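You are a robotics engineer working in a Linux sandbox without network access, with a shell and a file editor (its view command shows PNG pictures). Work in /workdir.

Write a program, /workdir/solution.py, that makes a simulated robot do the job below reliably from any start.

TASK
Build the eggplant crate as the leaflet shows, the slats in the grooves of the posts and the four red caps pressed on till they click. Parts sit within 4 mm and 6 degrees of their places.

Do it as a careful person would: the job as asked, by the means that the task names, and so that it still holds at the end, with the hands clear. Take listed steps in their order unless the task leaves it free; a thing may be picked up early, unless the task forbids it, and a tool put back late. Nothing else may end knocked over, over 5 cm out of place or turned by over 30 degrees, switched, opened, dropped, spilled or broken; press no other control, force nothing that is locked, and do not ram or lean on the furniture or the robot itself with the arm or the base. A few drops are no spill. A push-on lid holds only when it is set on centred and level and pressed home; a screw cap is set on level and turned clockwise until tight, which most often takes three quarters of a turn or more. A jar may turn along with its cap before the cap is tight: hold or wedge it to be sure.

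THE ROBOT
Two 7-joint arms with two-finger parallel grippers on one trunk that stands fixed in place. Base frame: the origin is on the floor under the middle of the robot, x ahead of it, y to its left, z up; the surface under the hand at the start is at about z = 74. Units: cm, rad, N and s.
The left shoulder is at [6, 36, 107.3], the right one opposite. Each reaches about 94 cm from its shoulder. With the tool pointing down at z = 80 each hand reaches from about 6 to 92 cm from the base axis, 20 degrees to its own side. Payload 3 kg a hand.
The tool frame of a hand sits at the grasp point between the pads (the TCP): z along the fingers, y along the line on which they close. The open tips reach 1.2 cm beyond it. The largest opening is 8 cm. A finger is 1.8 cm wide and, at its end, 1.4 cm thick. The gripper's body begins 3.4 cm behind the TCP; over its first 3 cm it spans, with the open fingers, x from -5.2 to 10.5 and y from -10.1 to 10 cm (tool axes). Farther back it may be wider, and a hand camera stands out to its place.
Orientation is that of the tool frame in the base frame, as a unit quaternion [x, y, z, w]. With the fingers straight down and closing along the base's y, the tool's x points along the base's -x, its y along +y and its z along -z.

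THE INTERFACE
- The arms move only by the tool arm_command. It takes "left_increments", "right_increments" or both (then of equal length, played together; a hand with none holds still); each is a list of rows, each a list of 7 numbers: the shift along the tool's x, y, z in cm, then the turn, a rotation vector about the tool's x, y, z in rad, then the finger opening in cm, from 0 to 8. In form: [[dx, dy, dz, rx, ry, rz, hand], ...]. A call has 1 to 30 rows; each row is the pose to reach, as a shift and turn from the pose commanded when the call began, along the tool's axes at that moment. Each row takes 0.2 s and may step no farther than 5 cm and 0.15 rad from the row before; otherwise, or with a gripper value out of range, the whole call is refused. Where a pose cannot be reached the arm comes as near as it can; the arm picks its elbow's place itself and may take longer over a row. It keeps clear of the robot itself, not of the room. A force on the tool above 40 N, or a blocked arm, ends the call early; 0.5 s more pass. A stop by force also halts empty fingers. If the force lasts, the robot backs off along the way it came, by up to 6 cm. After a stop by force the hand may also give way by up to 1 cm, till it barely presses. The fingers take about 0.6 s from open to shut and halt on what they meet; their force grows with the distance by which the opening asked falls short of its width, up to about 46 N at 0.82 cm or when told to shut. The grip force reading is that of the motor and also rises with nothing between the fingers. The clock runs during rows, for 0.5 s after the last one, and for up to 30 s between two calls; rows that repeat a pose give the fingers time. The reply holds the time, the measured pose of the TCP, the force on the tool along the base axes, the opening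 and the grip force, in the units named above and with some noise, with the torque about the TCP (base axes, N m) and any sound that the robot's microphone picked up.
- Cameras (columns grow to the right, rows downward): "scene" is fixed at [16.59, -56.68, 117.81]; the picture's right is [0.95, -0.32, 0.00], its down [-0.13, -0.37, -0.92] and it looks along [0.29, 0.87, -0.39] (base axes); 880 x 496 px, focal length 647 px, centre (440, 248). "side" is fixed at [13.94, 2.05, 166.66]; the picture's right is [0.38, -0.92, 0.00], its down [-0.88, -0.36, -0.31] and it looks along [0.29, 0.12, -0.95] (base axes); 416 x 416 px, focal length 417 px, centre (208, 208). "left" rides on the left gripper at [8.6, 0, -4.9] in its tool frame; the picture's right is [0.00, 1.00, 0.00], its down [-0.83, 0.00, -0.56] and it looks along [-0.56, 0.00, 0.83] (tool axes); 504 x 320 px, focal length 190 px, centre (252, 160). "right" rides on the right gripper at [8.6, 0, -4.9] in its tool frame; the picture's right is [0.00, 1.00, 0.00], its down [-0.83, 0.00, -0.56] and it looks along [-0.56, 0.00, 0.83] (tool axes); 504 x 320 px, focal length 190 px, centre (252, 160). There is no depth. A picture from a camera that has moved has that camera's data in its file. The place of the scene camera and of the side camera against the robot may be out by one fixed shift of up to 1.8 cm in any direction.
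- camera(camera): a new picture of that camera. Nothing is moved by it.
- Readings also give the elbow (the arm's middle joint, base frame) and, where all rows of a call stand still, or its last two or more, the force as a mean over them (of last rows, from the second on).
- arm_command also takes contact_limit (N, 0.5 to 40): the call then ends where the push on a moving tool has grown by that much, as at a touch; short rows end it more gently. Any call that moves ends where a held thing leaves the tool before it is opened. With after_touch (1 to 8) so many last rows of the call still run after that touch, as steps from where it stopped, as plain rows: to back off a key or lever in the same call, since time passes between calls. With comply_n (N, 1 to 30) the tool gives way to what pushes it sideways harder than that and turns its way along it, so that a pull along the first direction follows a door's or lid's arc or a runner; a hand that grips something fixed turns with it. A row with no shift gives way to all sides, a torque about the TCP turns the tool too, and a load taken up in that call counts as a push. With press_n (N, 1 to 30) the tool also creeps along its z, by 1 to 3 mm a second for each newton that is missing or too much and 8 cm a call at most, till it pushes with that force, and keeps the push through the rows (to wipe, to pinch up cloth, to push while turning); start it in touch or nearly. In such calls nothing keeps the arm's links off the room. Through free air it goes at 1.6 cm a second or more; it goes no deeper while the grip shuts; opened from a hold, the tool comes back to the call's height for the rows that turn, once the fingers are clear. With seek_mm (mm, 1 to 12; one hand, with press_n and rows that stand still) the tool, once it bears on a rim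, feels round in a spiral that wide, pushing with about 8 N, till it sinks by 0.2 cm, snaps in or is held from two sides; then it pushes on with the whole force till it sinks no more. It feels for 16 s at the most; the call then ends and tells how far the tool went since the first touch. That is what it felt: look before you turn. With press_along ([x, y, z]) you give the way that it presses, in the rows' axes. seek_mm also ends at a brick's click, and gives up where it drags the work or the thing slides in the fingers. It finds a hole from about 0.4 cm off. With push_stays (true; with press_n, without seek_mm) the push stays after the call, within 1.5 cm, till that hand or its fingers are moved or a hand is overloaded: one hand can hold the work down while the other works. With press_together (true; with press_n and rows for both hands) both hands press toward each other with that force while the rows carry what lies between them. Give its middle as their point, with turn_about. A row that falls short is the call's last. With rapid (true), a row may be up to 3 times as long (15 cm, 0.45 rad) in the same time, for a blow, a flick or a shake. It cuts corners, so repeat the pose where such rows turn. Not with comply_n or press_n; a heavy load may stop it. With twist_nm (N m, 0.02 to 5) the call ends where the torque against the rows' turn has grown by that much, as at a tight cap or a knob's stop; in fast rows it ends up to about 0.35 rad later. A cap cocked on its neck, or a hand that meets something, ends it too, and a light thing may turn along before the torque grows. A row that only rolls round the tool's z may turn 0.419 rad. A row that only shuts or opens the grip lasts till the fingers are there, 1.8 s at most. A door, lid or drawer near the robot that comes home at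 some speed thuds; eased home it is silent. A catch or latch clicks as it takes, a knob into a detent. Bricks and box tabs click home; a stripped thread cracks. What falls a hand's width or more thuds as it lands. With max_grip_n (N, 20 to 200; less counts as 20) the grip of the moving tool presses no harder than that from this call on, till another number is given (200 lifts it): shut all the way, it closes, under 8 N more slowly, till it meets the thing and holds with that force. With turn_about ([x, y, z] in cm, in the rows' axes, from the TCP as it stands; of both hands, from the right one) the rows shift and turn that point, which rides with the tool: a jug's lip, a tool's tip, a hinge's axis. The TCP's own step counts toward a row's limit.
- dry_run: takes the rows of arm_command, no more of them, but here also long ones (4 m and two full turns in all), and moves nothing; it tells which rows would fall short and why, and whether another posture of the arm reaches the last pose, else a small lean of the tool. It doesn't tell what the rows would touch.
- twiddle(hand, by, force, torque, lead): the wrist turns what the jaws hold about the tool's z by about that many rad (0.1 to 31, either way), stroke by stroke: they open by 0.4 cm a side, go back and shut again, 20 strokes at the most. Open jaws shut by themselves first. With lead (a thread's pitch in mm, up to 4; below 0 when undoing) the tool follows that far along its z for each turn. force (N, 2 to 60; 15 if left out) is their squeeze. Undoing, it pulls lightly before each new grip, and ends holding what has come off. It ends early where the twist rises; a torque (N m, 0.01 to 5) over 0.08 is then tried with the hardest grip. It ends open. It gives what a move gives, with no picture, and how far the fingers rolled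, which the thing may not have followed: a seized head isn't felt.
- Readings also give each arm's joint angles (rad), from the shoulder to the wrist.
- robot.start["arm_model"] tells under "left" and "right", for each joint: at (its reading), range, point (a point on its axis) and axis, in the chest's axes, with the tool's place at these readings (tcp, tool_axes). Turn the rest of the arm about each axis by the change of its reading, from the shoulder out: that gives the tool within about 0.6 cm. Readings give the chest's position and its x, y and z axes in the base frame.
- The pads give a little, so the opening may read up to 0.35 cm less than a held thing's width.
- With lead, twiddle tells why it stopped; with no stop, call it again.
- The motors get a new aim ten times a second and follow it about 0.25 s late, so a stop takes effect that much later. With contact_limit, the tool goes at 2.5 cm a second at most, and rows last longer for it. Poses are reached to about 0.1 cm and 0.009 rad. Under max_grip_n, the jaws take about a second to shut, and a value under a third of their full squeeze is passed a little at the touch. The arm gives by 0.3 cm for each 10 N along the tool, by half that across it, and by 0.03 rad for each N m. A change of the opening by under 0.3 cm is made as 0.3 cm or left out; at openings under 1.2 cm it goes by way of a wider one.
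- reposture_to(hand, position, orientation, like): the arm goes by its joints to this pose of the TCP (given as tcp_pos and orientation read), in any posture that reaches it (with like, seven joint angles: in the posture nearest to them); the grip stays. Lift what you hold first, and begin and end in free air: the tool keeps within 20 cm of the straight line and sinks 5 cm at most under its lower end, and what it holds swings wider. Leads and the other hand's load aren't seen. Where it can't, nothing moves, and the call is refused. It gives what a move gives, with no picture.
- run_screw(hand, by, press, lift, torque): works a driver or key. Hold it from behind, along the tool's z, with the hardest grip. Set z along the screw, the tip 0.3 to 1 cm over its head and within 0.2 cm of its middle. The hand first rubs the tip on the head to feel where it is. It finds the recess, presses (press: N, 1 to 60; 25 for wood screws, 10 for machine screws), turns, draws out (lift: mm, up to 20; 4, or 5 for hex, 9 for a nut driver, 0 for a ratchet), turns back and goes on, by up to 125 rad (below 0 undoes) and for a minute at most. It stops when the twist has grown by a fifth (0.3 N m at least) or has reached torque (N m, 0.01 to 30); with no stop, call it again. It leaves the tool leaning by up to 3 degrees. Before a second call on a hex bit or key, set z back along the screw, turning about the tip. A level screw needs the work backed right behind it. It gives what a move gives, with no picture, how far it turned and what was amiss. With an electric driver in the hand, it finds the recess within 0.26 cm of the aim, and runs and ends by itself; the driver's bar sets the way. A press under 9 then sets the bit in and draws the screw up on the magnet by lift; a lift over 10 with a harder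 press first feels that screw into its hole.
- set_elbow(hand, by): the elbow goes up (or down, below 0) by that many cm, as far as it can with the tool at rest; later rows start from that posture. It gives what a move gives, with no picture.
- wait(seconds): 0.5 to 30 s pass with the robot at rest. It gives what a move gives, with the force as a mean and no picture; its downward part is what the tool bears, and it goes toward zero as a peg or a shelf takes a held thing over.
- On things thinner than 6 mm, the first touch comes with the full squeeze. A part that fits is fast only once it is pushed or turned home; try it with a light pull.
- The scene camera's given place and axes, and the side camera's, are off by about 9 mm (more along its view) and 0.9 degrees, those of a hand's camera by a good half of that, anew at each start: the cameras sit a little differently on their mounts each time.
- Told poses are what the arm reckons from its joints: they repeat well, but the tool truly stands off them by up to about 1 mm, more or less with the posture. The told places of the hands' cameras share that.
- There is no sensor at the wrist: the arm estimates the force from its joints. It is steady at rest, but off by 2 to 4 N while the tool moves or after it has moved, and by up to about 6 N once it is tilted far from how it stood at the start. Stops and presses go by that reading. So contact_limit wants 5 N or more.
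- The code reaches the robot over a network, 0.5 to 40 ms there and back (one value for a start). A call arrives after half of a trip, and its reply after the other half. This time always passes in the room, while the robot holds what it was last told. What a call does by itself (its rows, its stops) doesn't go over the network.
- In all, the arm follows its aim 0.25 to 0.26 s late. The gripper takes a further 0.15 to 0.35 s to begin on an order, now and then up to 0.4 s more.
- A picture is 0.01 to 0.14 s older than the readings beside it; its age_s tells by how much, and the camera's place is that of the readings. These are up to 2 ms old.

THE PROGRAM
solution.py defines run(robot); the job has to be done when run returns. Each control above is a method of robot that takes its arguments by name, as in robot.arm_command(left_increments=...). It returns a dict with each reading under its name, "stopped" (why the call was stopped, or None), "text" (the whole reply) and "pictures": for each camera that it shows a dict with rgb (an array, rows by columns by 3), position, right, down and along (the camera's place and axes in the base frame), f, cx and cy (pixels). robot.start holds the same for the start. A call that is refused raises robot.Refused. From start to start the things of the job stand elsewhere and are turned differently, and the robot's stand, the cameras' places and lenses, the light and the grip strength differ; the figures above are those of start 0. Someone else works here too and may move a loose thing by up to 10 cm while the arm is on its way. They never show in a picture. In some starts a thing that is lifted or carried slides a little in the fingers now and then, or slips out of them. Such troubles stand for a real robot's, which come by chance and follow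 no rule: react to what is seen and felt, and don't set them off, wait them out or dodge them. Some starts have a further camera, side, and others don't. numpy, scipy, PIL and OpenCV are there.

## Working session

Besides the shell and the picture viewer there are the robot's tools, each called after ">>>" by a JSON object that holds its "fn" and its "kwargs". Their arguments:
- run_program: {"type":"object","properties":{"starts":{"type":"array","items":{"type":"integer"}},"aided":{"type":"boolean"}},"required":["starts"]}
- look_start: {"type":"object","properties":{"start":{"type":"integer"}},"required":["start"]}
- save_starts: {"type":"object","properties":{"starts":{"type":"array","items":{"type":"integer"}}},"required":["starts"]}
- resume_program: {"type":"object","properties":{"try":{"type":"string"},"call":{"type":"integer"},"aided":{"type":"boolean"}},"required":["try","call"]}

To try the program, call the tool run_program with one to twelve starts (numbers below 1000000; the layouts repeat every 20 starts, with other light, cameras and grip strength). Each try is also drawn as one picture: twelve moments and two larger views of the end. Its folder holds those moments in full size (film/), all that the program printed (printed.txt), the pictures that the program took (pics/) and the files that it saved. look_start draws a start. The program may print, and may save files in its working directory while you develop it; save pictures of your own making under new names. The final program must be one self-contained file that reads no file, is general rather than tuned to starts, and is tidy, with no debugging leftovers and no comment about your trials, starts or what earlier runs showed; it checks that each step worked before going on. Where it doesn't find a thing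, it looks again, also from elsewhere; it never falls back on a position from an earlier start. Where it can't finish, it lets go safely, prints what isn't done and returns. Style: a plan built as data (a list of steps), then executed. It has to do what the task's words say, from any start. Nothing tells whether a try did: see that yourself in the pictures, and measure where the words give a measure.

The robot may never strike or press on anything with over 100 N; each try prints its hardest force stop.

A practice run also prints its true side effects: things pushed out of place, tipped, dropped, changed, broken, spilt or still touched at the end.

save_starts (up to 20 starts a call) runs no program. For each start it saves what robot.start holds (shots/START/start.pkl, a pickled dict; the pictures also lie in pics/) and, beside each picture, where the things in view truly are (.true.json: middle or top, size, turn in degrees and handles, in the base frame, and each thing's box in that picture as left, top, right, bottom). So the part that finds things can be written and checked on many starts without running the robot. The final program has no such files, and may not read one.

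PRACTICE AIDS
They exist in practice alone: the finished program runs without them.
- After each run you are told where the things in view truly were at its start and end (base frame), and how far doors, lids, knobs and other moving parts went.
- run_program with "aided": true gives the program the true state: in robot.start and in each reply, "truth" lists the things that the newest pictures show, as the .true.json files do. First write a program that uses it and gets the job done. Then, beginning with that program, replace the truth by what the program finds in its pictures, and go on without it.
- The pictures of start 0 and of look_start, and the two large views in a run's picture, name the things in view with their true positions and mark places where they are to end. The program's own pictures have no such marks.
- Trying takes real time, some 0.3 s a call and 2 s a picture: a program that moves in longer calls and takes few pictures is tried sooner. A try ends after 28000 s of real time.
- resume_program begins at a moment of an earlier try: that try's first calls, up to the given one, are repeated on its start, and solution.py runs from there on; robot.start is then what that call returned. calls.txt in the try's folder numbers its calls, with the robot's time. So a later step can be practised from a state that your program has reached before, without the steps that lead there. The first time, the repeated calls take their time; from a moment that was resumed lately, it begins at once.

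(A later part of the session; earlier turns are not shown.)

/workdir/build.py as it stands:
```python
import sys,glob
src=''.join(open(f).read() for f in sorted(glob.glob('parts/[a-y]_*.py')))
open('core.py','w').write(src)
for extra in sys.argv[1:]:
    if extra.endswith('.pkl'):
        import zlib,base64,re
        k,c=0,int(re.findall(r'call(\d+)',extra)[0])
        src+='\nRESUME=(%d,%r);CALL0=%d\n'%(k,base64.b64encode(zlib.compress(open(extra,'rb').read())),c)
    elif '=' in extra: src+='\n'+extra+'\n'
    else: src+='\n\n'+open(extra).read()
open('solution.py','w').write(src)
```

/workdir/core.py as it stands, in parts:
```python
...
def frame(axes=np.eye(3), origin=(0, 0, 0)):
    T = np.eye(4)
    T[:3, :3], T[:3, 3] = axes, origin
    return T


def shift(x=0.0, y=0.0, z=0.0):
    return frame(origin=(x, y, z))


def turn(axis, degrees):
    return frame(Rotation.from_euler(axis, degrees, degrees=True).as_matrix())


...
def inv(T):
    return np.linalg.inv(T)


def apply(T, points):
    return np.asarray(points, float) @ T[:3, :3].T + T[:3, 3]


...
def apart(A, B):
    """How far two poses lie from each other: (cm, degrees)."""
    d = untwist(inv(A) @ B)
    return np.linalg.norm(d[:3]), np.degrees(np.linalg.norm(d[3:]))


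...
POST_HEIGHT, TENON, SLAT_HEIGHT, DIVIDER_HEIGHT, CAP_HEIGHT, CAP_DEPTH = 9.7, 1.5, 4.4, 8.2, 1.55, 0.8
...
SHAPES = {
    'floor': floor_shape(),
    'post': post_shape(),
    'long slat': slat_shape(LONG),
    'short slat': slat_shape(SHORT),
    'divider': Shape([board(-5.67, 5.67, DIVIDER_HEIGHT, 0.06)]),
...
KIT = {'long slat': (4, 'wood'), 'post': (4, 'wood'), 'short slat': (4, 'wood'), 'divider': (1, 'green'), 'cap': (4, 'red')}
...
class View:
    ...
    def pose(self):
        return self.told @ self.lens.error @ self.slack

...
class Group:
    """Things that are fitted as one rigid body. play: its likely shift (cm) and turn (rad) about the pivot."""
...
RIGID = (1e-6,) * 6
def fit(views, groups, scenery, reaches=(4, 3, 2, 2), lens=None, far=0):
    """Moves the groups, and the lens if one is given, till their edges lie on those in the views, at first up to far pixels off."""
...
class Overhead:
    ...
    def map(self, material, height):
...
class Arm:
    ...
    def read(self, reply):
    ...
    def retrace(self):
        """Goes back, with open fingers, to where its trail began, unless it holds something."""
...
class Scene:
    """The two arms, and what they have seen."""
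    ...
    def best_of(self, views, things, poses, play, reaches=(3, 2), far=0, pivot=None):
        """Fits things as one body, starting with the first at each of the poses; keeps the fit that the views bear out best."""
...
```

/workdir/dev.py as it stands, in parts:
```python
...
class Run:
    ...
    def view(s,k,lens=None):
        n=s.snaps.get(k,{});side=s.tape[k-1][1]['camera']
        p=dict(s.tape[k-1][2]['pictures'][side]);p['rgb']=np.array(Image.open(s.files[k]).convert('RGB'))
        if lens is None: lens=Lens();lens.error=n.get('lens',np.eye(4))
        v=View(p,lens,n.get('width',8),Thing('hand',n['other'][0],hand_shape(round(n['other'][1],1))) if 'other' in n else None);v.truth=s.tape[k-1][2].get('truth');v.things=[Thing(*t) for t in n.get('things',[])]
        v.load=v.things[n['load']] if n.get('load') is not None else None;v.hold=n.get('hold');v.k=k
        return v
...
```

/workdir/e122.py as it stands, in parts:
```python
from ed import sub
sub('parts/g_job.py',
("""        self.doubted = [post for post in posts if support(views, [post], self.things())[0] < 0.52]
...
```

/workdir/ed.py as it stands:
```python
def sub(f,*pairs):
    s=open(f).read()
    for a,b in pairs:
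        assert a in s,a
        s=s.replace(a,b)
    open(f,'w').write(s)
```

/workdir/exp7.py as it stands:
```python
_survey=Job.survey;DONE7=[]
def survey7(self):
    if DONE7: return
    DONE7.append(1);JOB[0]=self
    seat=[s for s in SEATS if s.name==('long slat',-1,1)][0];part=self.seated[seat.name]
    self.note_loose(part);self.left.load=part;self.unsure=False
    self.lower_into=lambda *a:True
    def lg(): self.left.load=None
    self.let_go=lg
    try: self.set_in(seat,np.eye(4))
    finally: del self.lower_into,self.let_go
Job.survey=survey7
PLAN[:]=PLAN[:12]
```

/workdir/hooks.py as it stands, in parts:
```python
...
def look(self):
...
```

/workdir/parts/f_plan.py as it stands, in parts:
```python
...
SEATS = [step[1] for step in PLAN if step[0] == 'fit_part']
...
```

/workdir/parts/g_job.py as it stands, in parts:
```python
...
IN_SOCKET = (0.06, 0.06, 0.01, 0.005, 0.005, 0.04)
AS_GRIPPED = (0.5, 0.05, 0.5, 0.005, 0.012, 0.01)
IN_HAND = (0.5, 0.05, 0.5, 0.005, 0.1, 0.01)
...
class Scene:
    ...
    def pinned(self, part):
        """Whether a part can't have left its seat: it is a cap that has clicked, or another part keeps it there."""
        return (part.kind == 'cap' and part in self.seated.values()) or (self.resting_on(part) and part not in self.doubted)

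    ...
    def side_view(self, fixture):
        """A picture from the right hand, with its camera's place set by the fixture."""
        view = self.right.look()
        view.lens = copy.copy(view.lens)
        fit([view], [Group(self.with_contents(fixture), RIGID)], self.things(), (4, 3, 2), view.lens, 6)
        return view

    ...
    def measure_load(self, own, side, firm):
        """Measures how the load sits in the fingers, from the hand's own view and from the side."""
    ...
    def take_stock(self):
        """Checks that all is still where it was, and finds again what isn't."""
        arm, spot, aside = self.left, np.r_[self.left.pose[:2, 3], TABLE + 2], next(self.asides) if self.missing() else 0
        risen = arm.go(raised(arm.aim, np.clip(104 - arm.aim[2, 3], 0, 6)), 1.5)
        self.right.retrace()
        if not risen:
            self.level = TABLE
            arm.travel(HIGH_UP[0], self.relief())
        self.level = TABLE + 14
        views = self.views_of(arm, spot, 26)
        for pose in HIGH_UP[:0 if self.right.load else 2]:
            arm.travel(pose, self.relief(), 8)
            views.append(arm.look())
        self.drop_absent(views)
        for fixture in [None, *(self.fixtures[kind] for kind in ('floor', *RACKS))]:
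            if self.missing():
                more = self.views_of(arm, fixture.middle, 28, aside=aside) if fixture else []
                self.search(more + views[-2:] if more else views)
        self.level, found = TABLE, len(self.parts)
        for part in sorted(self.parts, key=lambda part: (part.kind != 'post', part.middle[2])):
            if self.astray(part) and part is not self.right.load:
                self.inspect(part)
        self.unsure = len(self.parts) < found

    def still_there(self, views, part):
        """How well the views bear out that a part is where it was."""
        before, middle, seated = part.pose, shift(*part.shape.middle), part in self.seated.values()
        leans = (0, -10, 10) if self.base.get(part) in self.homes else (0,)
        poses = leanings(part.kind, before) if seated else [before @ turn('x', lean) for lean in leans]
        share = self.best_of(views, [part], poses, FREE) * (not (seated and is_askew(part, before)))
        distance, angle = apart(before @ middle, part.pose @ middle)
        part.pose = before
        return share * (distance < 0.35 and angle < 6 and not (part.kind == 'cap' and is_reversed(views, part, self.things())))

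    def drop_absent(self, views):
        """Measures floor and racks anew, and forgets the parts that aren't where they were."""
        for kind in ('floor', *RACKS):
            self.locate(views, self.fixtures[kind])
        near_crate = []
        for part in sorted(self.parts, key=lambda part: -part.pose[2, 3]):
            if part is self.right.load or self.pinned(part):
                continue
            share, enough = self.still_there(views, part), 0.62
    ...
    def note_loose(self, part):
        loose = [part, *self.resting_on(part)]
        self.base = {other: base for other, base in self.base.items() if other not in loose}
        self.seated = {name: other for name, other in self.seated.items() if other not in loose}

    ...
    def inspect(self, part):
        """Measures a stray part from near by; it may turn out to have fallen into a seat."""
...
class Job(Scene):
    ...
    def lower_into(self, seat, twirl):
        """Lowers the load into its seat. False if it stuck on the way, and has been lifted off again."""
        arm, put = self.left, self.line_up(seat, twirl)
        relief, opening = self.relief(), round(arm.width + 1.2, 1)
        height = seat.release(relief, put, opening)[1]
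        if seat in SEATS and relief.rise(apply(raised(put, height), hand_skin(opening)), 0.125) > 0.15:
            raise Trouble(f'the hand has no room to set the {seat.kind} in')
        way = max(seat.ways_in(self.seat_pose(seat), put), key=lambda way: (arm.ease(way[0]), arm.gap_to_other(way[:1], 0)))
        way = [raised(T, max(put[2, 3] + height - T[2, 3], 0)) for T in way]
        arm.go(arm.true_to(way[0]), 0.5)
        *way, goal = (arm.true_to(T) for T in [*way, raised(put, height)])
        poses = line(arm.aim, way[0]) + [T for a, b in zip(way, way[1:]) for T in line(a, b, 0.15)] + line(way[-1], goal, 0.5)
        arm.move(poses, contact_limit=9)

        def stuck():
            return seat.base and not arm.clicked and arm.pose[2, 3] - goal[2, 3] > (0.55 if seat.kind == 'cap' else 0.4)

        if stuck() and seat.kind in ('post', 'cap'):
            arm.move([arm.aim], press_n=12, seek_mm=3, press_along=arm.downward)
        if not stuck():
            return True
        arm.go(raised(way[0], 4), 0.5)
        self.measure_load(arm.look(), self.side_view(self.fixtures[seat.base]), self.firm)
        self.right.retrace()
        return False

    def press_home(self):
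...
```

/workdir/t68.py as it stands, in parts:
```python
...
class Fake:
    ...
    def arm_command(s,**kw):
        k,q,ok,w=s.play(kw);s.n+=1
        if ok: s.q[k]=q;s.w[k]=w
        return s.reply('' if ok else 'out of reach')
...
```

```bash
cd /workdir && head -12 runs/058_start193/log.txt | cut -c1-220; grep -E "fit #[0-9]+ post" runs/058_start193/log.txt | cut -c1-140
cat > t124.py <<'EOF'
from dev import *
import sys
def splay(R,k,last,verbose=False):
    o,r=R.view(k),R.view(k+1);T=r.things;p=T[last];floor=T[0]
    rel=inv(floor.pose)@p.pose
    if not(abs(rel[0,3])<11 and abs(rel[1,3])<8): return None
    crate=[t for t in T if t is floor or (t.kind in KIT and (abs(apply(inv(floor.pose),t.middle)[:2])<(11,7.6)).all())]
    fit([r],[Group(crate,RIGID)],T,(4,3,2),r.lens,6)
    S=Scene.__new__(Scene);S.things=lambda without=():T;b4=p.pose
    posts=sorted([t for t in crate if t.kind=='post'],key=lambda t:np.linalg.norm((t.middle-p.middle)[:2]))[:2]
    posts.sort(key=lambda t:apply(inv(b4),t.middle)[0]);res=[]
    for sign,t in zip((-1,1),posts):
        b=t.pose;foot=shift(*b[:3,3])@frame(b4[:3,:3])
        poses=[foot@turn('y',sign*a)@inv(foot)@b for a in (0,1.5,3,4.5)]
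        s=S.best_of([o,r],[t],poses,(0.03,0.03,0.05,0.01,0.01,0.02))
        res.append((sign*apply(inv(b4)@t.pose,(0,0,POST_HEIGHT))[0]-sign*apply(inv(b4)@b,(0,0,POST_HEIGHT))[0],s))
    if verbose: print(res)
    return res[0][0]+res[1][0]
if __name__=='__main__':
  rows=[]
  for d in sorted(sum((glob.glob('runs/%s_start*'%r) for r in sys.argv[1:]),[])):
    if not os.path.exists(d+'/snaps.pkl'): continue
    R=Run(os.path.basename(d));last=None;out=[]
    if '058' in d:
        n=R.snaps[1];last=[i for i,t in enumerate(n['things']) if t[0]=='long slat' and t[1][2,3]>79][0];print('wedged',splay(R,1,last,True));last=None
    for k in R.calls:
        n=R.snaps.get(k)
        if not n: continue
        if n['load'] is not None: last=n['load'];continue
        if last is not None and n['side']=='left' and R.snaps.get(k+1,{}).get('side')=='right' and last<len(n['things']) and n['things'][last][0].endswith('slat'):
            e=splay(R,k,last)
            if e is not None: rows.append((round(float(e),2),d,k));out.append('%.2f'%e)
        last=None
    print(d[5:],*out,flush=True)
  E=np.array([r[0] for r in rows]);print(len(E),np.percentile(E,(0,50,90,99,100)).round(2));print(sorted(rows)[-6:])
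EOF
python build.py && timeout 500 python t124.py 058 057 050 | cut -c1-400
```

```text
     fit #1 floor 9 v1 (65.25 25.17 74.01|89.1 0.1 -0.0) d [0.06 0.08 0.02|0.0 0.0 0.2] sup 0.69 1929 
     best floor (65.26 25.17 74.02|89.0 0.1 -0.0) d [0.01 -0.02 0.01|0.0 0.0 -0.0] 0.74
     fit #2 floor 9 v1 (65.26 25.17 74.02|89.0 0.1 -0.0) d [0.00 0.00 -0.00|-0.0 -0.0 -0.0] sup 0.79 1675 lens [0.19 0.40 0.84|0.0 0.2 -0.2]
     best long slat (71.46 24.96 80.11|89.1 1.0 -1.3) d [-0.10 -0.02 -0.11|-1.3 1.0 -0.0] 0.74
     best long slat (71.40 25.05 80.22|89.0 0.1 -0.1) d [-0.01 0.05 -0.00|-0.1 0.0 -0.0] 0.71
== fit_part ('long slat', 1, 1) #2 t 504
   choose 1.7 ('long slat', 1, 1) w0.7   long slat (59.46 41.68 74.77|0.0 -0.0 1.0) at [63, 42, 78, 0, 1, 10] put [59, 21, 84, -91, 10, 0] open 1.9 0.2s
  #3 r (41.94 -41.93 105.97|49.7 -10.1 -0.1) err [-0.06, 0.07, -0.03] w 8.0 F [-0.53, -1.67, -0.13] ey -50  
  #5 l (63.59 41.59 83.22|-0.3 10.2 1.0) err [0.14, -0.03, 0.01] w 1.91 F [0.95, 0.09, 0.47] ey 37  
     fit #6 long rack 2 v1 (59.47 46.61 73.95|0.2 -0.0 -0.0) d [0.02 -0.10 -0.02|-0.0 0.0 0.1] sup 0.83 1150 
     best long slat (59.52 41.59 74.75|0.2 -0.2 0.8) d [0.04 0.01 0.00|-0.1 -0.1 0.1] 0.75
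  #7 l (63.50 41.59 78.28|0.7 9.8 1.0) err [0.09, 0.0, 0.1] w 1.91 F [0.32, -1.29, 0.18] ey 37 {'contact_limit': 8} 
     fit #15 post 1 v2 (59.00 15.67 75.82|-0.1 -0.1 -0.0) d [0.00 -0.00 0.00|-0.0 0.0 0.1] sup 0.86 279 
     fit #15 post 1 v2 (59.13 34.69 75.78|-89.9 -0.1 -0.1) d [-0.00 0.00 0.00|-0.0 -0.0 0.0] sup 0.79 180 
     fit #44 post 1 v2 (71.37 15.60 75.87|88.9 -0.0 -0.1) d [-0.02 -0.02 -0.00|0.1 -0.1 0.4] sup 0.62 282 
     fit #44 post 1 v2 (58.93 15.82 75.85|-1.5 -0.2 -0.0) d [-0.01 0.00 0.00|-0.0 -0.0 -0.8] sup 0.91 334 
     fit #58 post 1 v2 (71.41 15.56 75.89|89.6 -0.1 -0.0) d [-0.03 -0.01 -0.00|0.1 -0.1 0.6] sup 0.82 253 
     fit #58 post 1 v2 (58.95 15.81 75.86|-1.3 -0.2 -0.1) d [-0.01 0.01 0.00|-0.0 0.0 0.2] sup 0.93 331 
     fit #70 post 1 v2 (71.43 15.54 75.91|88.6 -0.2 0.1) d [0.00 -0.02 -0.00|0.1 -0.0 -0.9] sup 0.82 255 
     fit #70 post 1 v2 (58.95 15.81 75.87|-1.4 -0.3 -0.0) d [-0.01 -0.01 0.00|0.0 0.0 0.0] sup 0.90 331 
050_start173 0.21 0.03 0.02 0.02 0.02 0.01 0.04 0.05
050_start176 -0.00 0.03 0.04 0.02 0.00 0.05 0.07 0.03
057_start182 0.01 0.00 -0.01 0.02 0.25 0.02 0.02 0.01
057_start189 0.01 0.01 0.01 0.01 0.02 0.04 0.02 0.02
057_start193 0.02 0.00 -0.01 0.02 0.50 0.03 0.03 0.18
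[(np.float64(0.5106193464828443), np.float64(0.8627230187117914)), (np.float64(0.2952861166401899), np.float64(0.8731648053378649))]
wedged 0.8059054631230342
058_start193 -0.00 -0.06
42 [-0.06  0.02  0.07  0.4   0.5 ]
[(0.05, 'runs/050_start176', 340), (0.07, 'runs/050_start176', 370), (0.18, 'runs/057_start193', 303), (0.21, 'runs/050_start173', 146), (0.25, 'runs/057_start182', 254), (0.5, 'runs/057_start193', 231)]
```

```bash
cd /workdir && cat > e1.py <<'EOF'
from ed import sub
sub('parts/g_job.py',
('''        self.measure_load(arm.look(), self.side_view(self.fixtures[seat.base]), self.firm)
        self.right.retrace()
        return False''','''        self.measure_load(arm.look(), self.side_view(self.fixtures[seat.base]), self.firm)
        self.right.retrace()
        self.unsure = True
        return False'''))
sub('exp7.py',("self.left.load=part;self.unsure=False","self.left.load=part;self.unsure=True"))
EOF
python e1.py && python build.py hooks.py /tmp/state_10_call243.pkl "REREAD=True" exp7.py
```

```text
(no output)
```

>>> {"fn": "resume_program", "kwargs": {"try": "056_start193", "call": 243, "aided": true}}

```text
start 193: the program ran to its end; ended at 1004 s after 246 calls; force stops 0; side effects: none; picture: runs/059_start193/film.png
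truly, at the start (base frame, cm): crate floor middle [65.4, 25.3, 75.6], turned -91.0 degrees; corner post middle [52.5, 35.2, 80.1], turned -94.0 degrees; corner post middle [52.1, 29.8, 80.1], turned -4.0 degrees; corner post middle [51.7, 24.4, 80.1], turned -94.0 degrees; corner post middle [51.3, 19.0, 80.1], turned 176.0 degrees; long slat middle [59.5, 51.8, 77.0], turned 0.0 degrees; short slat middle [55.0, 6.8, 77.0], turned 3.0 degrees; long slat middle [59.5, 48.4, 77.0], turned 0.0 degrees; short slat middle [55.1, 3.4, 77.0], turned 3.0 degrees; long slat middle [59.5, 45.0, 77.0], turned 0.0 degrees; short slat middle [55.3, 0.0, 77.0], turned 3.0 degrees; long slat middle [59.5, 41.6, 77.0], turned 0.0 degrees; short slat middle [55.5, -3.4, 77.0], turned 3.0 degrees; divider middle [55.7, -6.8, 78.9], turned 3.0 degrees; corner cap middle [56.3, 57.9, 74.8], turned -57.0 degrees; corner cap middle [50.3, 12.2, 74.8], turned 102.0 degrees
truly, at the end (base frame, cm): crate floor middle [65.4, 25.2, 75.6], turned -91.0 degrees; corner post middle [59.4, 35.0, 80.0], turned -91.0 degrees; corner post middle [59.0, 15.8, 80.0], turned 0.0 degrees; corner post middle [71.8, 34.9, 80.1], turned 179.0 degrees; corner post middle [71.4, 15.4, 80.0], turned 89.0 degrees; long slat middle [59.1, 25.3, 78.0], turned -91.0 degrees; short slat middle [65.1, 15.7, 78.0], turned -2.0 degrees; long slat middle [71.6, 25.1, 78.0], turned -91.0 degrees; short slat middle [65.5, 34.9, 78.0], turned -1.0 degrees; long slat middle [71.4, 24.9, 82.4], turned -90.0 degrees; short slat middle [65.1, 15.6, 82.4], turned -2.0 degrees; long slat middle [59.2, 25.6, 82.4], turned -92.0 degrees; short slat middle [55.5, -3.6, 77.0], turned 3.0 degrees; divider middle [51.1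, -7.1, 78.9], turned 3.0 degrees; corner cap middle [56.3, 57.9, 74.8], turned -57.0 degrees; corner cap middle [50.3, 12.2, 74.8], turned 102.0 degrees
Mishap: the short slat does not go in
Mishap: a post does not show in its socket
time 506
```

```bash
cd /workdir && grep -vE "^  #" runs/059_start193/log.txt | sed -n '5,48p' | cut -c1-150
```

```text
     best long slat (71.40 25.05 80.22|89.1 0.1 -0.1) d [-0.01 0.05 -0.00|-0.1 0.0 -0.0] 0.70
== fit_part ('long slat', 1, 1) #2 t 2
== take_stock #2 t 2
     best floor (65.34 25.20 74.06|88.9 0.0 -0.1) d [0.03 -0.08 0.04|-0.1 -0.0 -0.1] 0.78
     best long rack (59.45 46.59 73.96|0.3 -0.0 -0.0) d [-0.01 -0.12 -0.00|-0.0 0.0 0.2] 0.92
     best short rack (55.37 -0.05 74.00|3.2 0.0 -0.0) d [0.07 -0.05 0.00|-0.0 -0.0 -0.0] 0.92
     best post rack (51.98 27.02 73.99|-3.9 -0.2 -0.0) d [0.03 -0.04 -0.00|-0.0 0.0 -0.0] 0.95
     best long slat (71.36 25.03 80.22|89.5 0.3 -0.6) d [-0.04 0.11 -0.06|-0.4 0.2 0.6] 0.90
     best short slat (65.07 15.63 75.78|177.9 -0.2 -1.3) d [0.07 0.06 -0.09|-1.3 -0.3 -1.0] 0.95
     best short slat (65.51 34.78 75.79|179.6 -0.0 0.1) d [0.03 -0.08 -0.06|0.0 -0.1 0.7] 0.95
     best long slat (59.09 25.23 75.81|88.8 0.1 -0.0) d [-0.06 0.09 -0.04|-0.0 0.0 0.0] 0.94
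     best short slat (55.35 -0.08 74.82|3.1 0.0 -0.7) d [-0.01 -0.04 0.02|-0.7 -0.1 -0.1] 0.97
     best short slat (55.55 -3.42 74.83|3.2 -0.1 -0.0) d [-0.02 0.03 0.03|0.2 -0.1 0.0] 0.96
     best divider (55.75 -6.76 74.86|3.0 -0.0 -0.1) d [0.02 0.06 0.07|-0.1 -0.1 -0.1] 0.86
     best long slat (59.45 41.57 74.76|0.3 0.0 1.1) d [-0.02 0.02 -0.00|0.1 0.0 0.0] 0.96
     best cap (45.40 36.09 74.41|45.0 -0.2 -0.7) d [0.02 -0.03 0.04|-0.7 -0.2 0.1] 0.92
     best cap (50.32 12.13 74.02|12.1 -1.1 0.0) d [0.02 0.00 0.02|0.0 -1.1 -0.2] 0.91
     best cap (66.42 5.45 74.03|22.5 -0.4 0.7) d [-0.01 0.04 0.03|0.7 -0.4 0.3] 0.97
     best cap (56.19 57.82 74.04|33.6 -0.7 0.4) d [-0.03 -0.00 0.04|0.4 -0.7 -0.0] 0.97
   NOTE stock: missing [] astray []
   choose 1.7 ('long slat', 1, 1) w0.7   long slat (59.47 41.56 74.77|0.3 -0.0 0.9) at [63, 42, 78, 0, 1, 10] put [59, 21, 84, -91, 10, 0] open 1.9 0.
     fit #29 long rack 2 v1 (59.45 46.60 73.94|0.1 -0.0 -0.1) d [0.00 0.01 -0.02|-0.0 -0.0 -0.2] sup 0.85 1138 
     best long slat (59.48 41.57 74.75|0.2 -0.1 0.7) d [0.02 0.00 0.00|-0.2 -0.1 0.1] 0.78
     truth #37 LOAD d[0.06, -0.02, -0.03] tilt 0/0.3
     fit #37 floor 10 v1 (65.34 25.16 74.06|88.5 0.0 -0.1) d [-0.04 0.00 -0.00|-0.0 0.0 -0.4] sup 0.62 2213 
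     best floor (65.32 25.15 74.06|88.3 0.0 -0.1) d [-0.01 0.01 0.00|-0.0 0.0 -0.2] 0.66
     best floor (65.31 25.15 74.06|88.2 0.0 -0.1) d [0.00 0.02 -0.00|-0.0 -0.0 -0.0] 0.66
     best floor (65.34 25.15 74.06|88.3 0.0 -0.1) d [-0.00 -0.03 -0.00|-0.0 0.0 0.1] 0.66
     fit #38 floor 10 v1 (65.34 25.15 74.06|88.3 0.0 -0.1) d [0.00 -0.00 -0.00|0.0 -0.0 0.0] sup 0.86 1556 lens [0.56 0.40 0.48|-0.1 -0.4 0.1]
     fit #38 post 1 v2 (58.85 15.82 75.85|-1.2 -0.2 -0.0) d [-0.00 0.01 0.00|-0.0 0.0 0.4] sup 0.80 280 
     fit #38 post 1 v2 (59.42 34.82 75.84|-91.6 -0.1 -0.0) d [0.01 -0.01 -0.00|0.0 0.0 -0.3] sup 0.85 172 
     best long slat (59.11 25.14 87.76|-91.3 0.2 -0.2) d [0.11 0.00 0.00|-0.0 0.0 0.0] 0.80
     best long slat (59.20 25.20 88.39|-91.8 2.7 -0.1) d [0.05 0.09 0.63|0.2 2.5 -0.4] 0.86
     best long slat (59.23 25.16 88.39|-91.8 2.7 0.1) d [-0.02 0.12 0.63|0.3 2.5 -0.5] 0.87
     truth #43 LOAD d[0.22, -0.09, 0.5] tilt 4/2.8
     fit #44 floor 10 v1 (65.34 25.15 74.06|88.3 0.0 -0.1) d [0.00 -0.00 -0.00|0.0 -0.0 0.0] sup 0.85 1565 lens [0.69 0.38 0.58|-0.0 -0.5 -0.2]
     best long slat (59.09 24.95 90.36|-91.5 -2.8 0.2) d [0.18 0.00 0.06|-0.0 0.1 0.2] 0.71
     best long slat (59.01 24.87 89.82|-91.2 -4.3 -0.0) d [0.24 -0.08 -0.47|-0.2 -1.5 0.5] 0.89
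     best long slat (58.99 24.92 89.92|-91.2 -4.4 -0.3) d [0.02 -0.10 -0.44|-0.5 -1.6 0.3] 0.91
     truth #50 LOAD d[0.36, -0.01, 0.17] tilt 1/0.3
     fit #50 floor 10 v1 (65.34 25.15 74.06|88.4 0.0 -0.1) d [0.00 -0.01 0.00|-0.0 -0.0 0.0] sup 0.64 2188 
     best floor (65.34 25.15 74.07|88.4 0.0 -0.1) d [0.00 0.00 0.00|-0.0 -0.0 0.0] 0.68
     best floor (65.34 25.15 74.07|88.4 0.0 -0.1) d [0.00 -0.00 -0.00|0.0 -0.0 0.0] 0.68
     best floor (65.34 25.15 74.07|88.4 0.0 -0.1) d [-0.00 -0.00 0.00|-0.0 0.0 -0.0] 0.68
```

```bash
cd /workdir && cp parts_056/f_plan.py parts_056/g_job.py parts/ && cat > e1.py <<'EOF'
from ed import sub
sub('parts/g_job.py',
('''        self.measure_load(arm.look(), self.side_view(self.fixtures[seat.base]), self.firm)
        self.right.retrace()
        return False''','''        self.measure_load(arm.look(), self.side_view(self.fixtures[seat.base]), self.firm)
        self.right.retrace()
        self.unsure = True
        return False'''),
('''                self.inspect(part)
        self.unsure = len(self.parts) < found
''','''                self.inspect(part)
        self.find_wedged(views)
        self.unsure = len(self.parts) < found

    def top_of(self, views, post):
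        """Where the views show the top of a post that stands in its socket, and may be pushed aside."""
        before = post.pose
        self.best_of(views, [post], [before @ turn('x', a) @ turn('y', b) for a in (0, -2, 2, 4) for b in (0, -4, -2, 2)], ROCKING)
        top, post.pose = apply(post.pose, (0, 0, POST_HEIGHT)), before
        return top

    def find_wedged(self, views):
        """A slat whose end has missed its groove pushes its posts apart. It counts as loose."""
        for seat in SEATS:
            slat = self.seated.get(seat.name)
            if slat and seat.kind.endswith('slat') and not self.pinned(slat):
                posts = [self.seated[name] for name in seat.posts]
                tops, feet = [self.top_of(views, post) for post in posts], [post.pose[:3, 3] for post in posts]
                if np.linalg.norm(np.subtract(*tops)) > np.linalg.norm(np.subtract(*feet)) + 0.65:
                    self.note_loose(slat)
'''),
('''AS_GRIPPED =''','''ROCKING = (0.03, 0.03, 0.05, 0.02, 0.02, 0.02)
AS_GRIPPED ='''))
EOF
python e1.py && python build.py && cat > t125.py <<'EOF'
from dev import *
import sys,re
rows=[]
for d in sorted(sum((glob.glob('runs/%s_start*'%r) for r in sys.argv[1:]),[])):
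    if not os.path.exists(d+'/snaps.pkl'): continue
    marks=[int(m) for m in re.findall(r'== take_stock #(\d+)',open(d+'/log.txt').read())]
    if not marks: continue
    R=Run(os.path.basename(d))
    for m in marks[:4]:
        ks=[k for k in R.calls if k>m and k in R.snaps and R.snaps[k]['side']=='left'][:8]
        if len(ks)<8: continue
        T=R.view(ks[-1]).things;vs=[R.view(k) for k in ks[:7]];floor=T[0]
        S=Scene.__new__(Scene);S.things=lambda without=():T
        def at(seat):
            c=apply(floor.pose@seat.pose,SHAPES[seat.kind].middle)
            return next((t for t in T if t.kind==seat.kind and np.linalg.norm(t.middle-c)<0.5),None)
        seated={s.name:at(s) for s in SEATS if at(s)};out=[];tops={};t0=time.time()
        for s in SEATS:
            if s.kind.endswith('slat') and s.name in seated and all(n in seated for n in s.posts) and not any(('cap',*n[1:]) in seated for n in s.posts) and (*s.name[:2],s.name[2]+1) not in seated:
                for n in s.posts:
                    if n not in tops: tops[n]=S.top_of(vs,seated[n])
                a,b=s.posts;e=np.linalg.norm(tops[a]-tops[b])-np.linalg.norm((seated[a].pose-seated[b].pose)[:3,3])
                out.append('%.2f'%e);rows.append((round(float(e),2),d[5:],m))
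        if out and ('059' in d or max(map(float,out))>0.25): print(d[5:],m,*out,'%.0fs'%(time.time()-t0),flush=True)
E=np.array([r[0] for r in rows]);print(len(E),np.percentile(E,(0,50,90,99,100)).round(2))
EOF
(timeout 570 python t125.py 059 057 033 > /tmp/o1.txt 2>&1 & timeout 570 python t125.py 029 028 > /tmp/o2.txt 2>&1; wait); cut -c1-200 /tmp/o1.txt /tmp/o2.txt | tail -30
```

```text
059_start193 2 0.03 -0.11 0.05 1.05 8s
059_start193 58 0.02 0.01 1.04 0.27 5s
059_start193 147 -0.00 -0.09 0.98 0.13 4s
059_start193 202 0.01 -0.06 0.87 0.25 3s
92 [-0.11  0.01  0.09  1.04  1.05]
100 [-0.25  0.    0.07  0.1   0.1 ]
```

```bash
cd /workdir && sed -i 's/np.subtract(\*feet)) + 0.65/np.subtract(*feet)) + 0.55/' parts/g_job.py && python build.py hooks.py /tmp/state_10_call243.pkl "REREAD=True" exp7.py "PLAN[:]=PLAN0"
```

```text
(no output)
```

>>> {"fn": "resume_program", "kwargs": {"try": "056_start193", "call": 243, "aided": true}}

```text
start 193: the program ran to its end; ended at 1422 s after 404 calls; force stops 0; side effects: none; picture: runs/060_start193/film.png
truly, at the start (base frame, cm): crate floor middle [65.4, 25.3, 75.6], turned -91.0 degrees; corner post middle [52.5, 35.2, 80.1], turned -94.0 degrees; corner post middle [52.1, 29.8, 80.1], turned -4.0 degrees; corner post middle [51.7, 24.4, 80.1], turned -94.0 degrees; corner post middle [51.3, 19.0, 80.1], turned 176.0 degrees; long slat middle [59.5, 51.8, 77.0], turned 0.0 degrees; short slat middle [55.0, 6.8, 77.0], turned 3.0 degrees; long slat middle [59.5, 48.4, 77.0], turned 0.0 degrees; short slat middle [55.1, 3.4, 77.0], turned 3.0 degrees; long slat middle [59.5, 45.0, 77.0], turned 0.0 degrees; short slat middle [55.3, 0.0, 77.0], turned 3.0 degrees; long slat middle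 [59.5, 41.6, 77.0], turned 0.0 degrees; short slat middle [55.5, -3.4, 77.0], turned 3.0 degrees; divider middle [55.7, -6.8, 78.9], turned 3.0 degrees; corner cap middle [56.3, 57.9, 74.8], turned -57.0 degrees; corner cap middle [50.3, 12.2, 74.8], turned 102.0 degrees
truly, at the end (base frame, cm): crate floor middle [65.6, 25.2, 75.6], turned -91.0 degrees; corner post middle [59.6, 34.8, 80.0], turned -91.0 degrees; corner post middle [59.2, 15.8, 80.0], turned -1.0 degrees; corner post middle [72.0, 34.6, 80.0], turned -180.0 degrees; corner post middle [71.6, 15.5, 80.0], turned 89.0 degrees; long slat middle [59.4, 25.2, 78.0], turned -91.0 degrees; short slat middle [65.4, 15.7, 78.0], turned -1.0 degrees; long slat middle [71.8, 25.0, 78.0], turned -91.0 degrees; short slat middle [65.8, 34.7, 78.0], turned -1.0 degrees; long slat middle [71.9, 24.9, 82.4], turned -91.0 degrees; short slat middle [65.4, 15.6, 82.4], turned -2.0 degrees; long slat middle [59.4, 25.3, 82.4], turned -91.0 degrees; short slat middle [65.8, 34.7, 82.4], turned -1.0 degrees; divider middle [65.6, 25.1, 79.9], turned -1.0 degrees; corner cap middle [59.6, 34.8, 85.6], turned -92.0 degrees; corner cap middle [72.0, 34.6, 85.6], turned 90.0 degrees
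Mishap: the short slat slipped out of the fingers
Mishap: the cap does not go in
time 1077
```

```bash
cd /workdir && grep -E "^==|NOTE|!!" runs/060_start193/log.txt | cut -c1-170 | head -40; n=$(grep -n "cap does not go in" runs/060_start193/log.txt | head -1 | cut -d: -f1); sed -n "$((n-58)),$((n-22))p" runs/060_start193/log.txt | cut -c1-235
```

```text
== fit_part ('long slat', 1, 1) #2 t 2
== take_stock #2 t 2
   NOTE stock: missing [] astray [('long slat', [71.5, 25.1, 82.5], 0)]
   NOTE   choose 0.0 ('long slat', -1, 1) w0.7   long slat (71.47 25.07 80.27|89.0 0.1 -0.1) at [71, 25, 82, -91, 0, 0] put [72, 25, 82, -91, 0, 0] open 2.0 0.4s
== take_stock #46 t 103
   NOTE stock: missing [] astray []
== fit_part ('short slat', -1, 1) #85 t 192
== shift_divider  ('short slat', -1, 1)  #85 t 193
== slide divider  #85 t 195
!! Trouble in fit_part the short slat slipped out of the fingers
== recover #101 t 224
== take_stock #101 t 224
   NOTE stock: missing [] astray [('short slat', [55.7, -0.0, 77.0], 180)]
== fit_part ('short slat', -1, 1) #142 t 300
   NOTE   choose 3.9 ('short slat', -1, 1) w0.7   short slat (55.66 -0.03 79.19|-176.8 -0.0 -179.7) at [58, 0, 78, -177, -1, 10] put [68, 16, 84, 179, 0, 10] open 2.0 0.4
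== take_stock #162 t 349
   NOTE stock: missing [] astray []
== fit_part ('short slat', 1, 1) #186 t 393
== fit_part ('divider',) #206 t 458
== restore_racks #225 t 505
== fit_part ('cap', -1, -1) #225 t 505
== fit_part ('cap', -1, 1) #247 t 558
== fit_part ('cap', 1, -1) #266 t 608
!! Trouble in fit_part the cap does not go in
== recover #313 t 893
== take_stock #330 t 927
   NOTE stock: missing [] astray []
== restore_racks #357 t 962
== fit_part ('cap', 1, -1) #357 t 962
== fit_part ('cap', 1, 1) #376 t 1014
== restore_racks #393 t 1062
== check_divider #393 t 1062
== clear_hands #402 t 1074
  #273 l (50.33 12.15 78.24|-84.9 20.0 -0.1) err [-0.08, -0.04, 0.04] w 3.06 F [1.48, 0.62, 0.58] ey 38  
  #276 l (71.70 34.56 89.40|-91.5 19.8 0.1) err [-0.02, -0.01, -0.03] w 3.04 F [2.22, 0.55, 0.37] ey 46  
  #278 r (60.43 14.66 100.15|59.7 -35.0 0.2) err [0.16, -0.09, -0.14] w 8.0 F [-0.26, -1.0, -0.27] ey -18  
     truth #279 LOAD d[0.21, -0.01, 0.03] tilt 0/0.2
     fit #279 floor 16 v1 (65.45 25.15 74.01|89.7 0.1 -0.2) d [-0.02 -0.01 0.01|0.0 -0.0 0.4] sup 0.84 1621 
     fit #280 floor 16 v1 (65.45 25.15 74.01|89.7 0.1 -0.2) d [0.00 -0.00 -0.00|0.0 -0.0 -0.0] sup 0.88 1942 lens [0.34 0.12 0.61|-0.6 0.0 -0.6]
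     fit #280 post 1 v2 (71.71 34.61 75.83|179.1 0.2 -0.1) d [-0.01 -0.00 0.00|-0.0 -0.0 0.3] sup 0.68 258 
     best cap (71.72 34.65 87.78|-1.6 -0.1 -0.2) d [0.02 0.16 0.10|0.0 0.0 -0.0] 0.48
     best cap (71.73 34.81 87.77|-1.7 -0.1 0.8) d [0.02 0.32 0.08|1.0 0.0 -0.1] 0.81
     best cap (71.74 34.80 87.76|-1.7 -0.1 0.8) d [0.01 0.15 -0.02|1.0 0.0 -0.1] 0.81
  #281 l (71.71 34.31 87.40|-91.1 19.3 0.1) err [0.05, -0.08, -0.06] w 3.04 F [1.44, 0.53, 0.73] ey 46  
  #282 l (71.59 34.30 87.26|-90.4 19.1 0.5) err [-0.01, -0.09, 0.83] w 3.04 F [2.0, 0.8, 2.0] ey 46 {'contact_limit': 9} stopped in row 7 (left hand): the force on the tool changed by as much as was asked; the commanded pose now lies o
  #283 l (71.61 34.44 87.26|-89.9 19.1 0.7) err [0.02, 0.14, 0.0] w 3.04 F [1.89, 1.57, 8.5] ey 45 {'press_n': 12, 'seek_mm': 3, 'press_along': [-0.32787036175299444, -0.008354073411370067, 0.9446857865668341]} the left tool went since
  #284 l (71.56 34.71 91.14|-90.5 19.1 0.2) err [-0.04, 0.32, -0.34] w 3.04 F [2.58, 0.86, 0.14] ey 45  
     truth #285 LOAD d[-0.06, 0.03, 0.03] tilt 1/0.2
     fit #286 floor 16 v1 (65.45 25.15 74.01|89.7 0.1 -0.2) d [0.00 -0.00 -0.00|0.0 -0.0 -0.0] sup 0.89 1944 lens [0.37 0.10 0.64|-0.6 0.0 -0.7]
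     best cap (71.58 34.95 89.48|-0.6 -0.1 0.1) d [0.00 0.00 0.01|0.1 0.0 0.0] 0.77
     best cap (71.57 34.85 89.43|-0.6 -0.1 -1.5) d [-0.01 -0.11 -0.04|-1.6 -0.0 0.0] 0.78
     best cap (71.58 34.96 89.48|-0.6 -0.1 0.2) d [0.00 0.00 0.00|0.0 0.0 0.0] 0.77
  #287 r (41.98 -42.06 105.85|49.9 -10.0 0.2) err [-0.02, -0.06, -0.15] w 8.0 F [0.05, -0.74, -0.79] ey -48  
  #289 l (71.67 34.32 89.32|-90.9 18.7 0.5) err [0.03, 0.01, -0.05] w 3.04 F [0.58, -0.04, 1.02] ey 45  
  #291 r (60.45 14.70 100.13|60.0 -34.8 0.0) err [0.17, -0.1, -0.15] w 8.0 F [0.06, -0.98, 0.7] ey -17  
     truth #292 LOAD d[-0.08, 0.02, 0.04] tilt 1/0.6
     fit #292 floor 16 v1 (65.45 25.17 74.01|89.8 0.1 -0.2) d [0.02 -0.01 0.00|0.0 0.0 0.1] sup 0.82 1681 
     fit #293 floor 16 v1 (65.45 25.17 74.01|89.8 0.1 -0.2) d [0.00 0.00 -0.00|0.0 -0.0 -0.0] sup 0.88 1950 lens [0.32 0.12 0.66|-0.6 0.1 -0.7]
     fit #293 post 1 v2 (71.71 34.62 75.83|179.8 0.1 -0.1) d [-0.01 0.01 0.00|-0.1 -0.0 0.6] sup 0.65 248 
     best cap (71.68 34.55 87.67|-1.1 -0.5 -0.2) d [-0.00 -0.00 -0.01|0.0 0.0 0.0] 0.76
     best cap (71.69 34.57 87.69|-1.1 -0.5 -0.1) d [0.00 0.01 0.00|0.2 0.0 0.0] 0.77
     best cap (71.68 34.55 87.68|-1.0 -0.4 -0.2) d [-0.00 0.00 0.00|0.0 0.0 0.0] 0.76
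  #294 l (71.69 34.32 87.45|-90.0 19.1 0.0) err [0.03, -0.03, -0.02] w 3.04 F [1.54, 0.33, 0.42] ey 45  
  #295 l (71.66 34.37 87.25|-90.5 19.2 0.1) err [0.05, 0.02, 0.85] w 3.04 F [0.6, 0.6, 2.3] ey 45 {'contact_limit': 9} stopped in row 7 (left hand): the force on the tool changed by as much as was asked; the commanded pose now lies on 
  #296 l (71.60 34.48 87.26|-89.3 18.8 0.9) err [-0.06, 0.11, 0.01] w 3.04 F [1.93, 0.86, 8.5] ey 45 {'press_n': 12, 'seek_mm': 3, 'press_along': [-0.3291651909081268, -0.0013727055706632962, 0.9442713554767149]} the left tool went sin
  #297 l (71.57 34.45 91.03|-91.3 19.2 -0.2) err [-0.04, 0.1, -0.42] w 3.04 F [0.52, -0.38, 0.11] ey 44  
     truth #298 LOAD d[-0.12, 0.02, 0.03] tilt 0/0.5
     fit #299 floor 16 v1 (65.45 25.17 74.01|89.8 0.1 -0.2) d [0.00 0.00 -0.00|0.0 -0.0 -0.0] sup 0.88 1943 lens [0.32 0.13 0.65|-0.6 0.1 -0.7]
     best cap (71.58 34.71 89.40|-1.1 0.3 0.4) d [0.00 0.00 0.01|0.0 0.0 0.0] 0.77
     best cap (71.57 34.62 89.35|-1.1 0.3 -1.0) d [-0.01 -0.09 -0.04|-1.3 -0.0 0.0] 0.80
```

```bash
cd /workdir && grep -h "seek_mm" runs/060_start193/log.txt | sed 's/.*}//' | cut -c1-330; echo; for f in runs/0[2-5]*/log.txt; do grep -h "seek_mm" $f; done | sed 's/.*}//; s/[-0-9.]\+/N/g' | cut -c1-200 | sort | uniq -c | sort -rn | head; ls runs/060_start193/state*; head -3 runs/060_start193/calls.txt; sed -n '522,527p' runs/060_start193/calls.txt
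```

```text
 the left tool went since the first touch: [-0.06, 0.14, 0.02]
 the left tool went since the first touch: [-0.11, 0.13, 0.0]
 the left tool went since the first touch: [-0.14, 0.1, 0.01]

     58  the left tool went since the first touch: [N, N, N]
      6  the left tool went since the first touch: [N, N, N] | stopped in row N (left hand): it sank and bears again, or is held from two sides; the commanded pose is now the measured one
      1  the left tool went since the first touch: [N, N, N] | heard: thud, thud, thud, thud
      1  the left tool went since the first touch: [N, N, N] | heard: snap | stopped in row N (left hand): it sank and bears again, or is held from two sides; the commanded pose is now the measured one
      1  the left tool went since the first touch: [N, N, N] | head pan, tilt: [N, N] | stopped in row N (left hand): it sank and bears again, or is held from two sides; the commanded pose is now the measured
runs/060_start193/state_10_call245.pkl
runs/060_start193/state_11_call328.pkl
runs/060_start193/state_12_call429.pkl
runs/060_start193/state_13_call449.pkl
runs/060_start193/state_14_call468.pkl
runs/060_start193/state_15_call468.pkl
runs/060_start193/state_16_call490.pkl
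runs/060_start193/state_17_call509.pkl
runs/060_start193/state_18_call619.pkl
runs/060_start193/state_20_call636.pkl
runs/060_start193/state_21_call645.pkl
1 3.4 s arm_command
2 5.3 s arm_command
3 5.3 s camera
522 1130.2 s camera
523 1130.6 s camera
524 1134.3 s arm_command
525 1136.2 s arm_command
526 1153.3 s arm_command
527 1156.0 s arm_command
```

```bash
cd /workdir && cat > /tmp/seek.py <<'EOF'
def run(robot):
    r = robot.start
    print(r['left_tcp_pos'], r['left_grip_width'])
    for mm in (6, 9):
        r = robot.arm_command(left_increments=[[0,0,0,0,0,0,0]], press_n=12, seek_mm=mm, press_along=[-0.328, -0.008, 0.945])
        print(mm, r['clock'], r['left_tcp_pos'], r['stopped'], [l for l in r['text'].split('\n') if 'went' in l or 'heard' in l])
        if r['left_tcp_pos'][2] < 87.0: break
EOF
cp /tmp/seek.py solution.py
```

```text
(no output)
```

>>> {"fn": "resume_program", "kwargs": {"try": "060_start193", "call": 525, "aided": true}}

```text
start 193: the program ran to its end; ended at 1166 s after 2 calls; force stops 0; side effects: cr cap1 is still touched; picture: runs/061_start193/film.png
truly, at the start (base frame, cm): crate floor middle [65.4, 25.3, 75.6], turned -91.0 degrees; corner post middle [52.5, 35.2, 80.1], turned -94.0 degrees; corner post middle [52.1, 29.8, 80.1], turned -4.0 degrees; corner post middle [51.7, 24.4, 80.1], turned -94.0 degrees; corner post middle [51.3, 19.0, 80.1], turned 176.0 degrees; long slat middle [59.5, 51.8, 77.0], turned 0.0 degrees; short slat middle [55.0, 6.8, 77.0], turned 3.0 degrees; long slat middle [59.5, 48.4, 77.0], turned 0.0 degrees; short slat middle [55.1, 3.4, 77.0], turned 3.0 degrees; long slat middle [59.5, 45.0, 77.0], turned 0.0 degrees; short slat middle [55.3, 0.0, 77.0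], turned 3.0 degrees; long slat middle [59.5, 41.6, 77.0], turned 0.0 degrees; short slat middle [55.5, -3.4, 77.0], turned 3.0 degrees; divider middle [55.7, -6.8, 78.9], turned 3.0 degrees; corner cap middle [56.3, 57.9, 74.8], turned -57.0 degrees; corner cap middle [50.3, 12.2, 74.8], turned 102.0 degrees
truly, at the end (base frame, cm): crate floor middle [65.4, 25.1, 75.6], turned -92.0 degrees; corner post middle [59.4, 34.7, 80.0], turned -92.0 degrees; corner post middle [58.9, 15.7, 80.0], turned -2.0 degrees; corner post middle [71.9, 34.2, 80.0], turned 179.0 degrees; corner post middle [71.4, 15.1, 80.0], turned 88.0 degrees; long slat middle [59.1, 25.2, 78.0], turned -91.0 degrees; short slat middle [65.2, 15.5, 78.0], turned -2.0 degrees; long slat middle [71.6, 24.8, 78.1], turned -92.0 degrees; short slat middle [65.6, 34.5, 78.0], turned -2.0 degrees; long slat middle [71.6, 24.5, 82.5], turned -92.0 degrees; short slat middle [55.3, -0.1, 77.0], turned 3.0 degrees; long slat middle [59.2, 25.2, 82.4], turned -91.0 degrees; short slat middle [65.5, 34.4, 82.4], turned -4.0 degrees; divider middle [65.4, 25.1, 79.9], turned -1.0 degrees; corner cap middle [56.3, 57.9, 74.8], turned -57.0 degrees; corner cap middle [71.9, 33.8, 85.7], turned 89.0 degrees
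[71.63, 34.39, 87.92] 2.99
6 1148.4 [71.84, 34.04, 87.28] stopped in row 1 (left hand): it sank and bears again, or is held from two sides; the commanded pose is now the measured one ['the left tool went since the first touch: [0.15, -0.3, -0.61]']
9 1165.5 [71.93, 33.59, 87.27] None ['the left tool went since the first touch: [0.07, -0.47, 0.02]']
```

```bash
cd /workdir && python build.py && rm -rf parts_062 && cp -r parts parts_062 && diff good_056.py solution.py | cut -c1-170; python -c "import solution"
```

```text
1483a1484
> ROCKING = (0.03, 0.03, 0.05, 0.02, 0.02, 0.02)
1795a1797
>         self.find_wedged(views)
1797a1800,1816
>     def top_of(self, views, post):
>         """Where the views show the top of a post that stands in its socket, and may be pushed aside."""
>         before = post.pose
>         self.best_of(views, [post], [before @ turn('x', a) @ turn('y', b) for a in (0, -2, 2, 4) for b in (0, -4, -2, 2)], ROCKING)
>         top, post.pose = apply(post.pose, (0, 0, POST_HEIGHT)), before
>         return top
> 
>     def find_wedged(self, views):
>         """A slat whose end has missed its groove pushes its posts apart. It counts as loose."""
>         for seat in SEATS:
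>             slat = self.seated.get(seat.name)
>             if slat and seat.kind.endswith('slat') and not self.pinned(slat):
>                 posts = [self.seated[name] for name in seat.posts]
>                 tops, feet = [self.top_of(views, post) for post in posts], [post.pose[:3, 3] for post in posts]
>                 if np.linalg.norm(np.subtract(*tops)) > np.linalg.norm(np.subtract(*feet)) + 0.55:
>                     self.note_loose(slat)
> 
2080a2100
>         self.unsure = True
```

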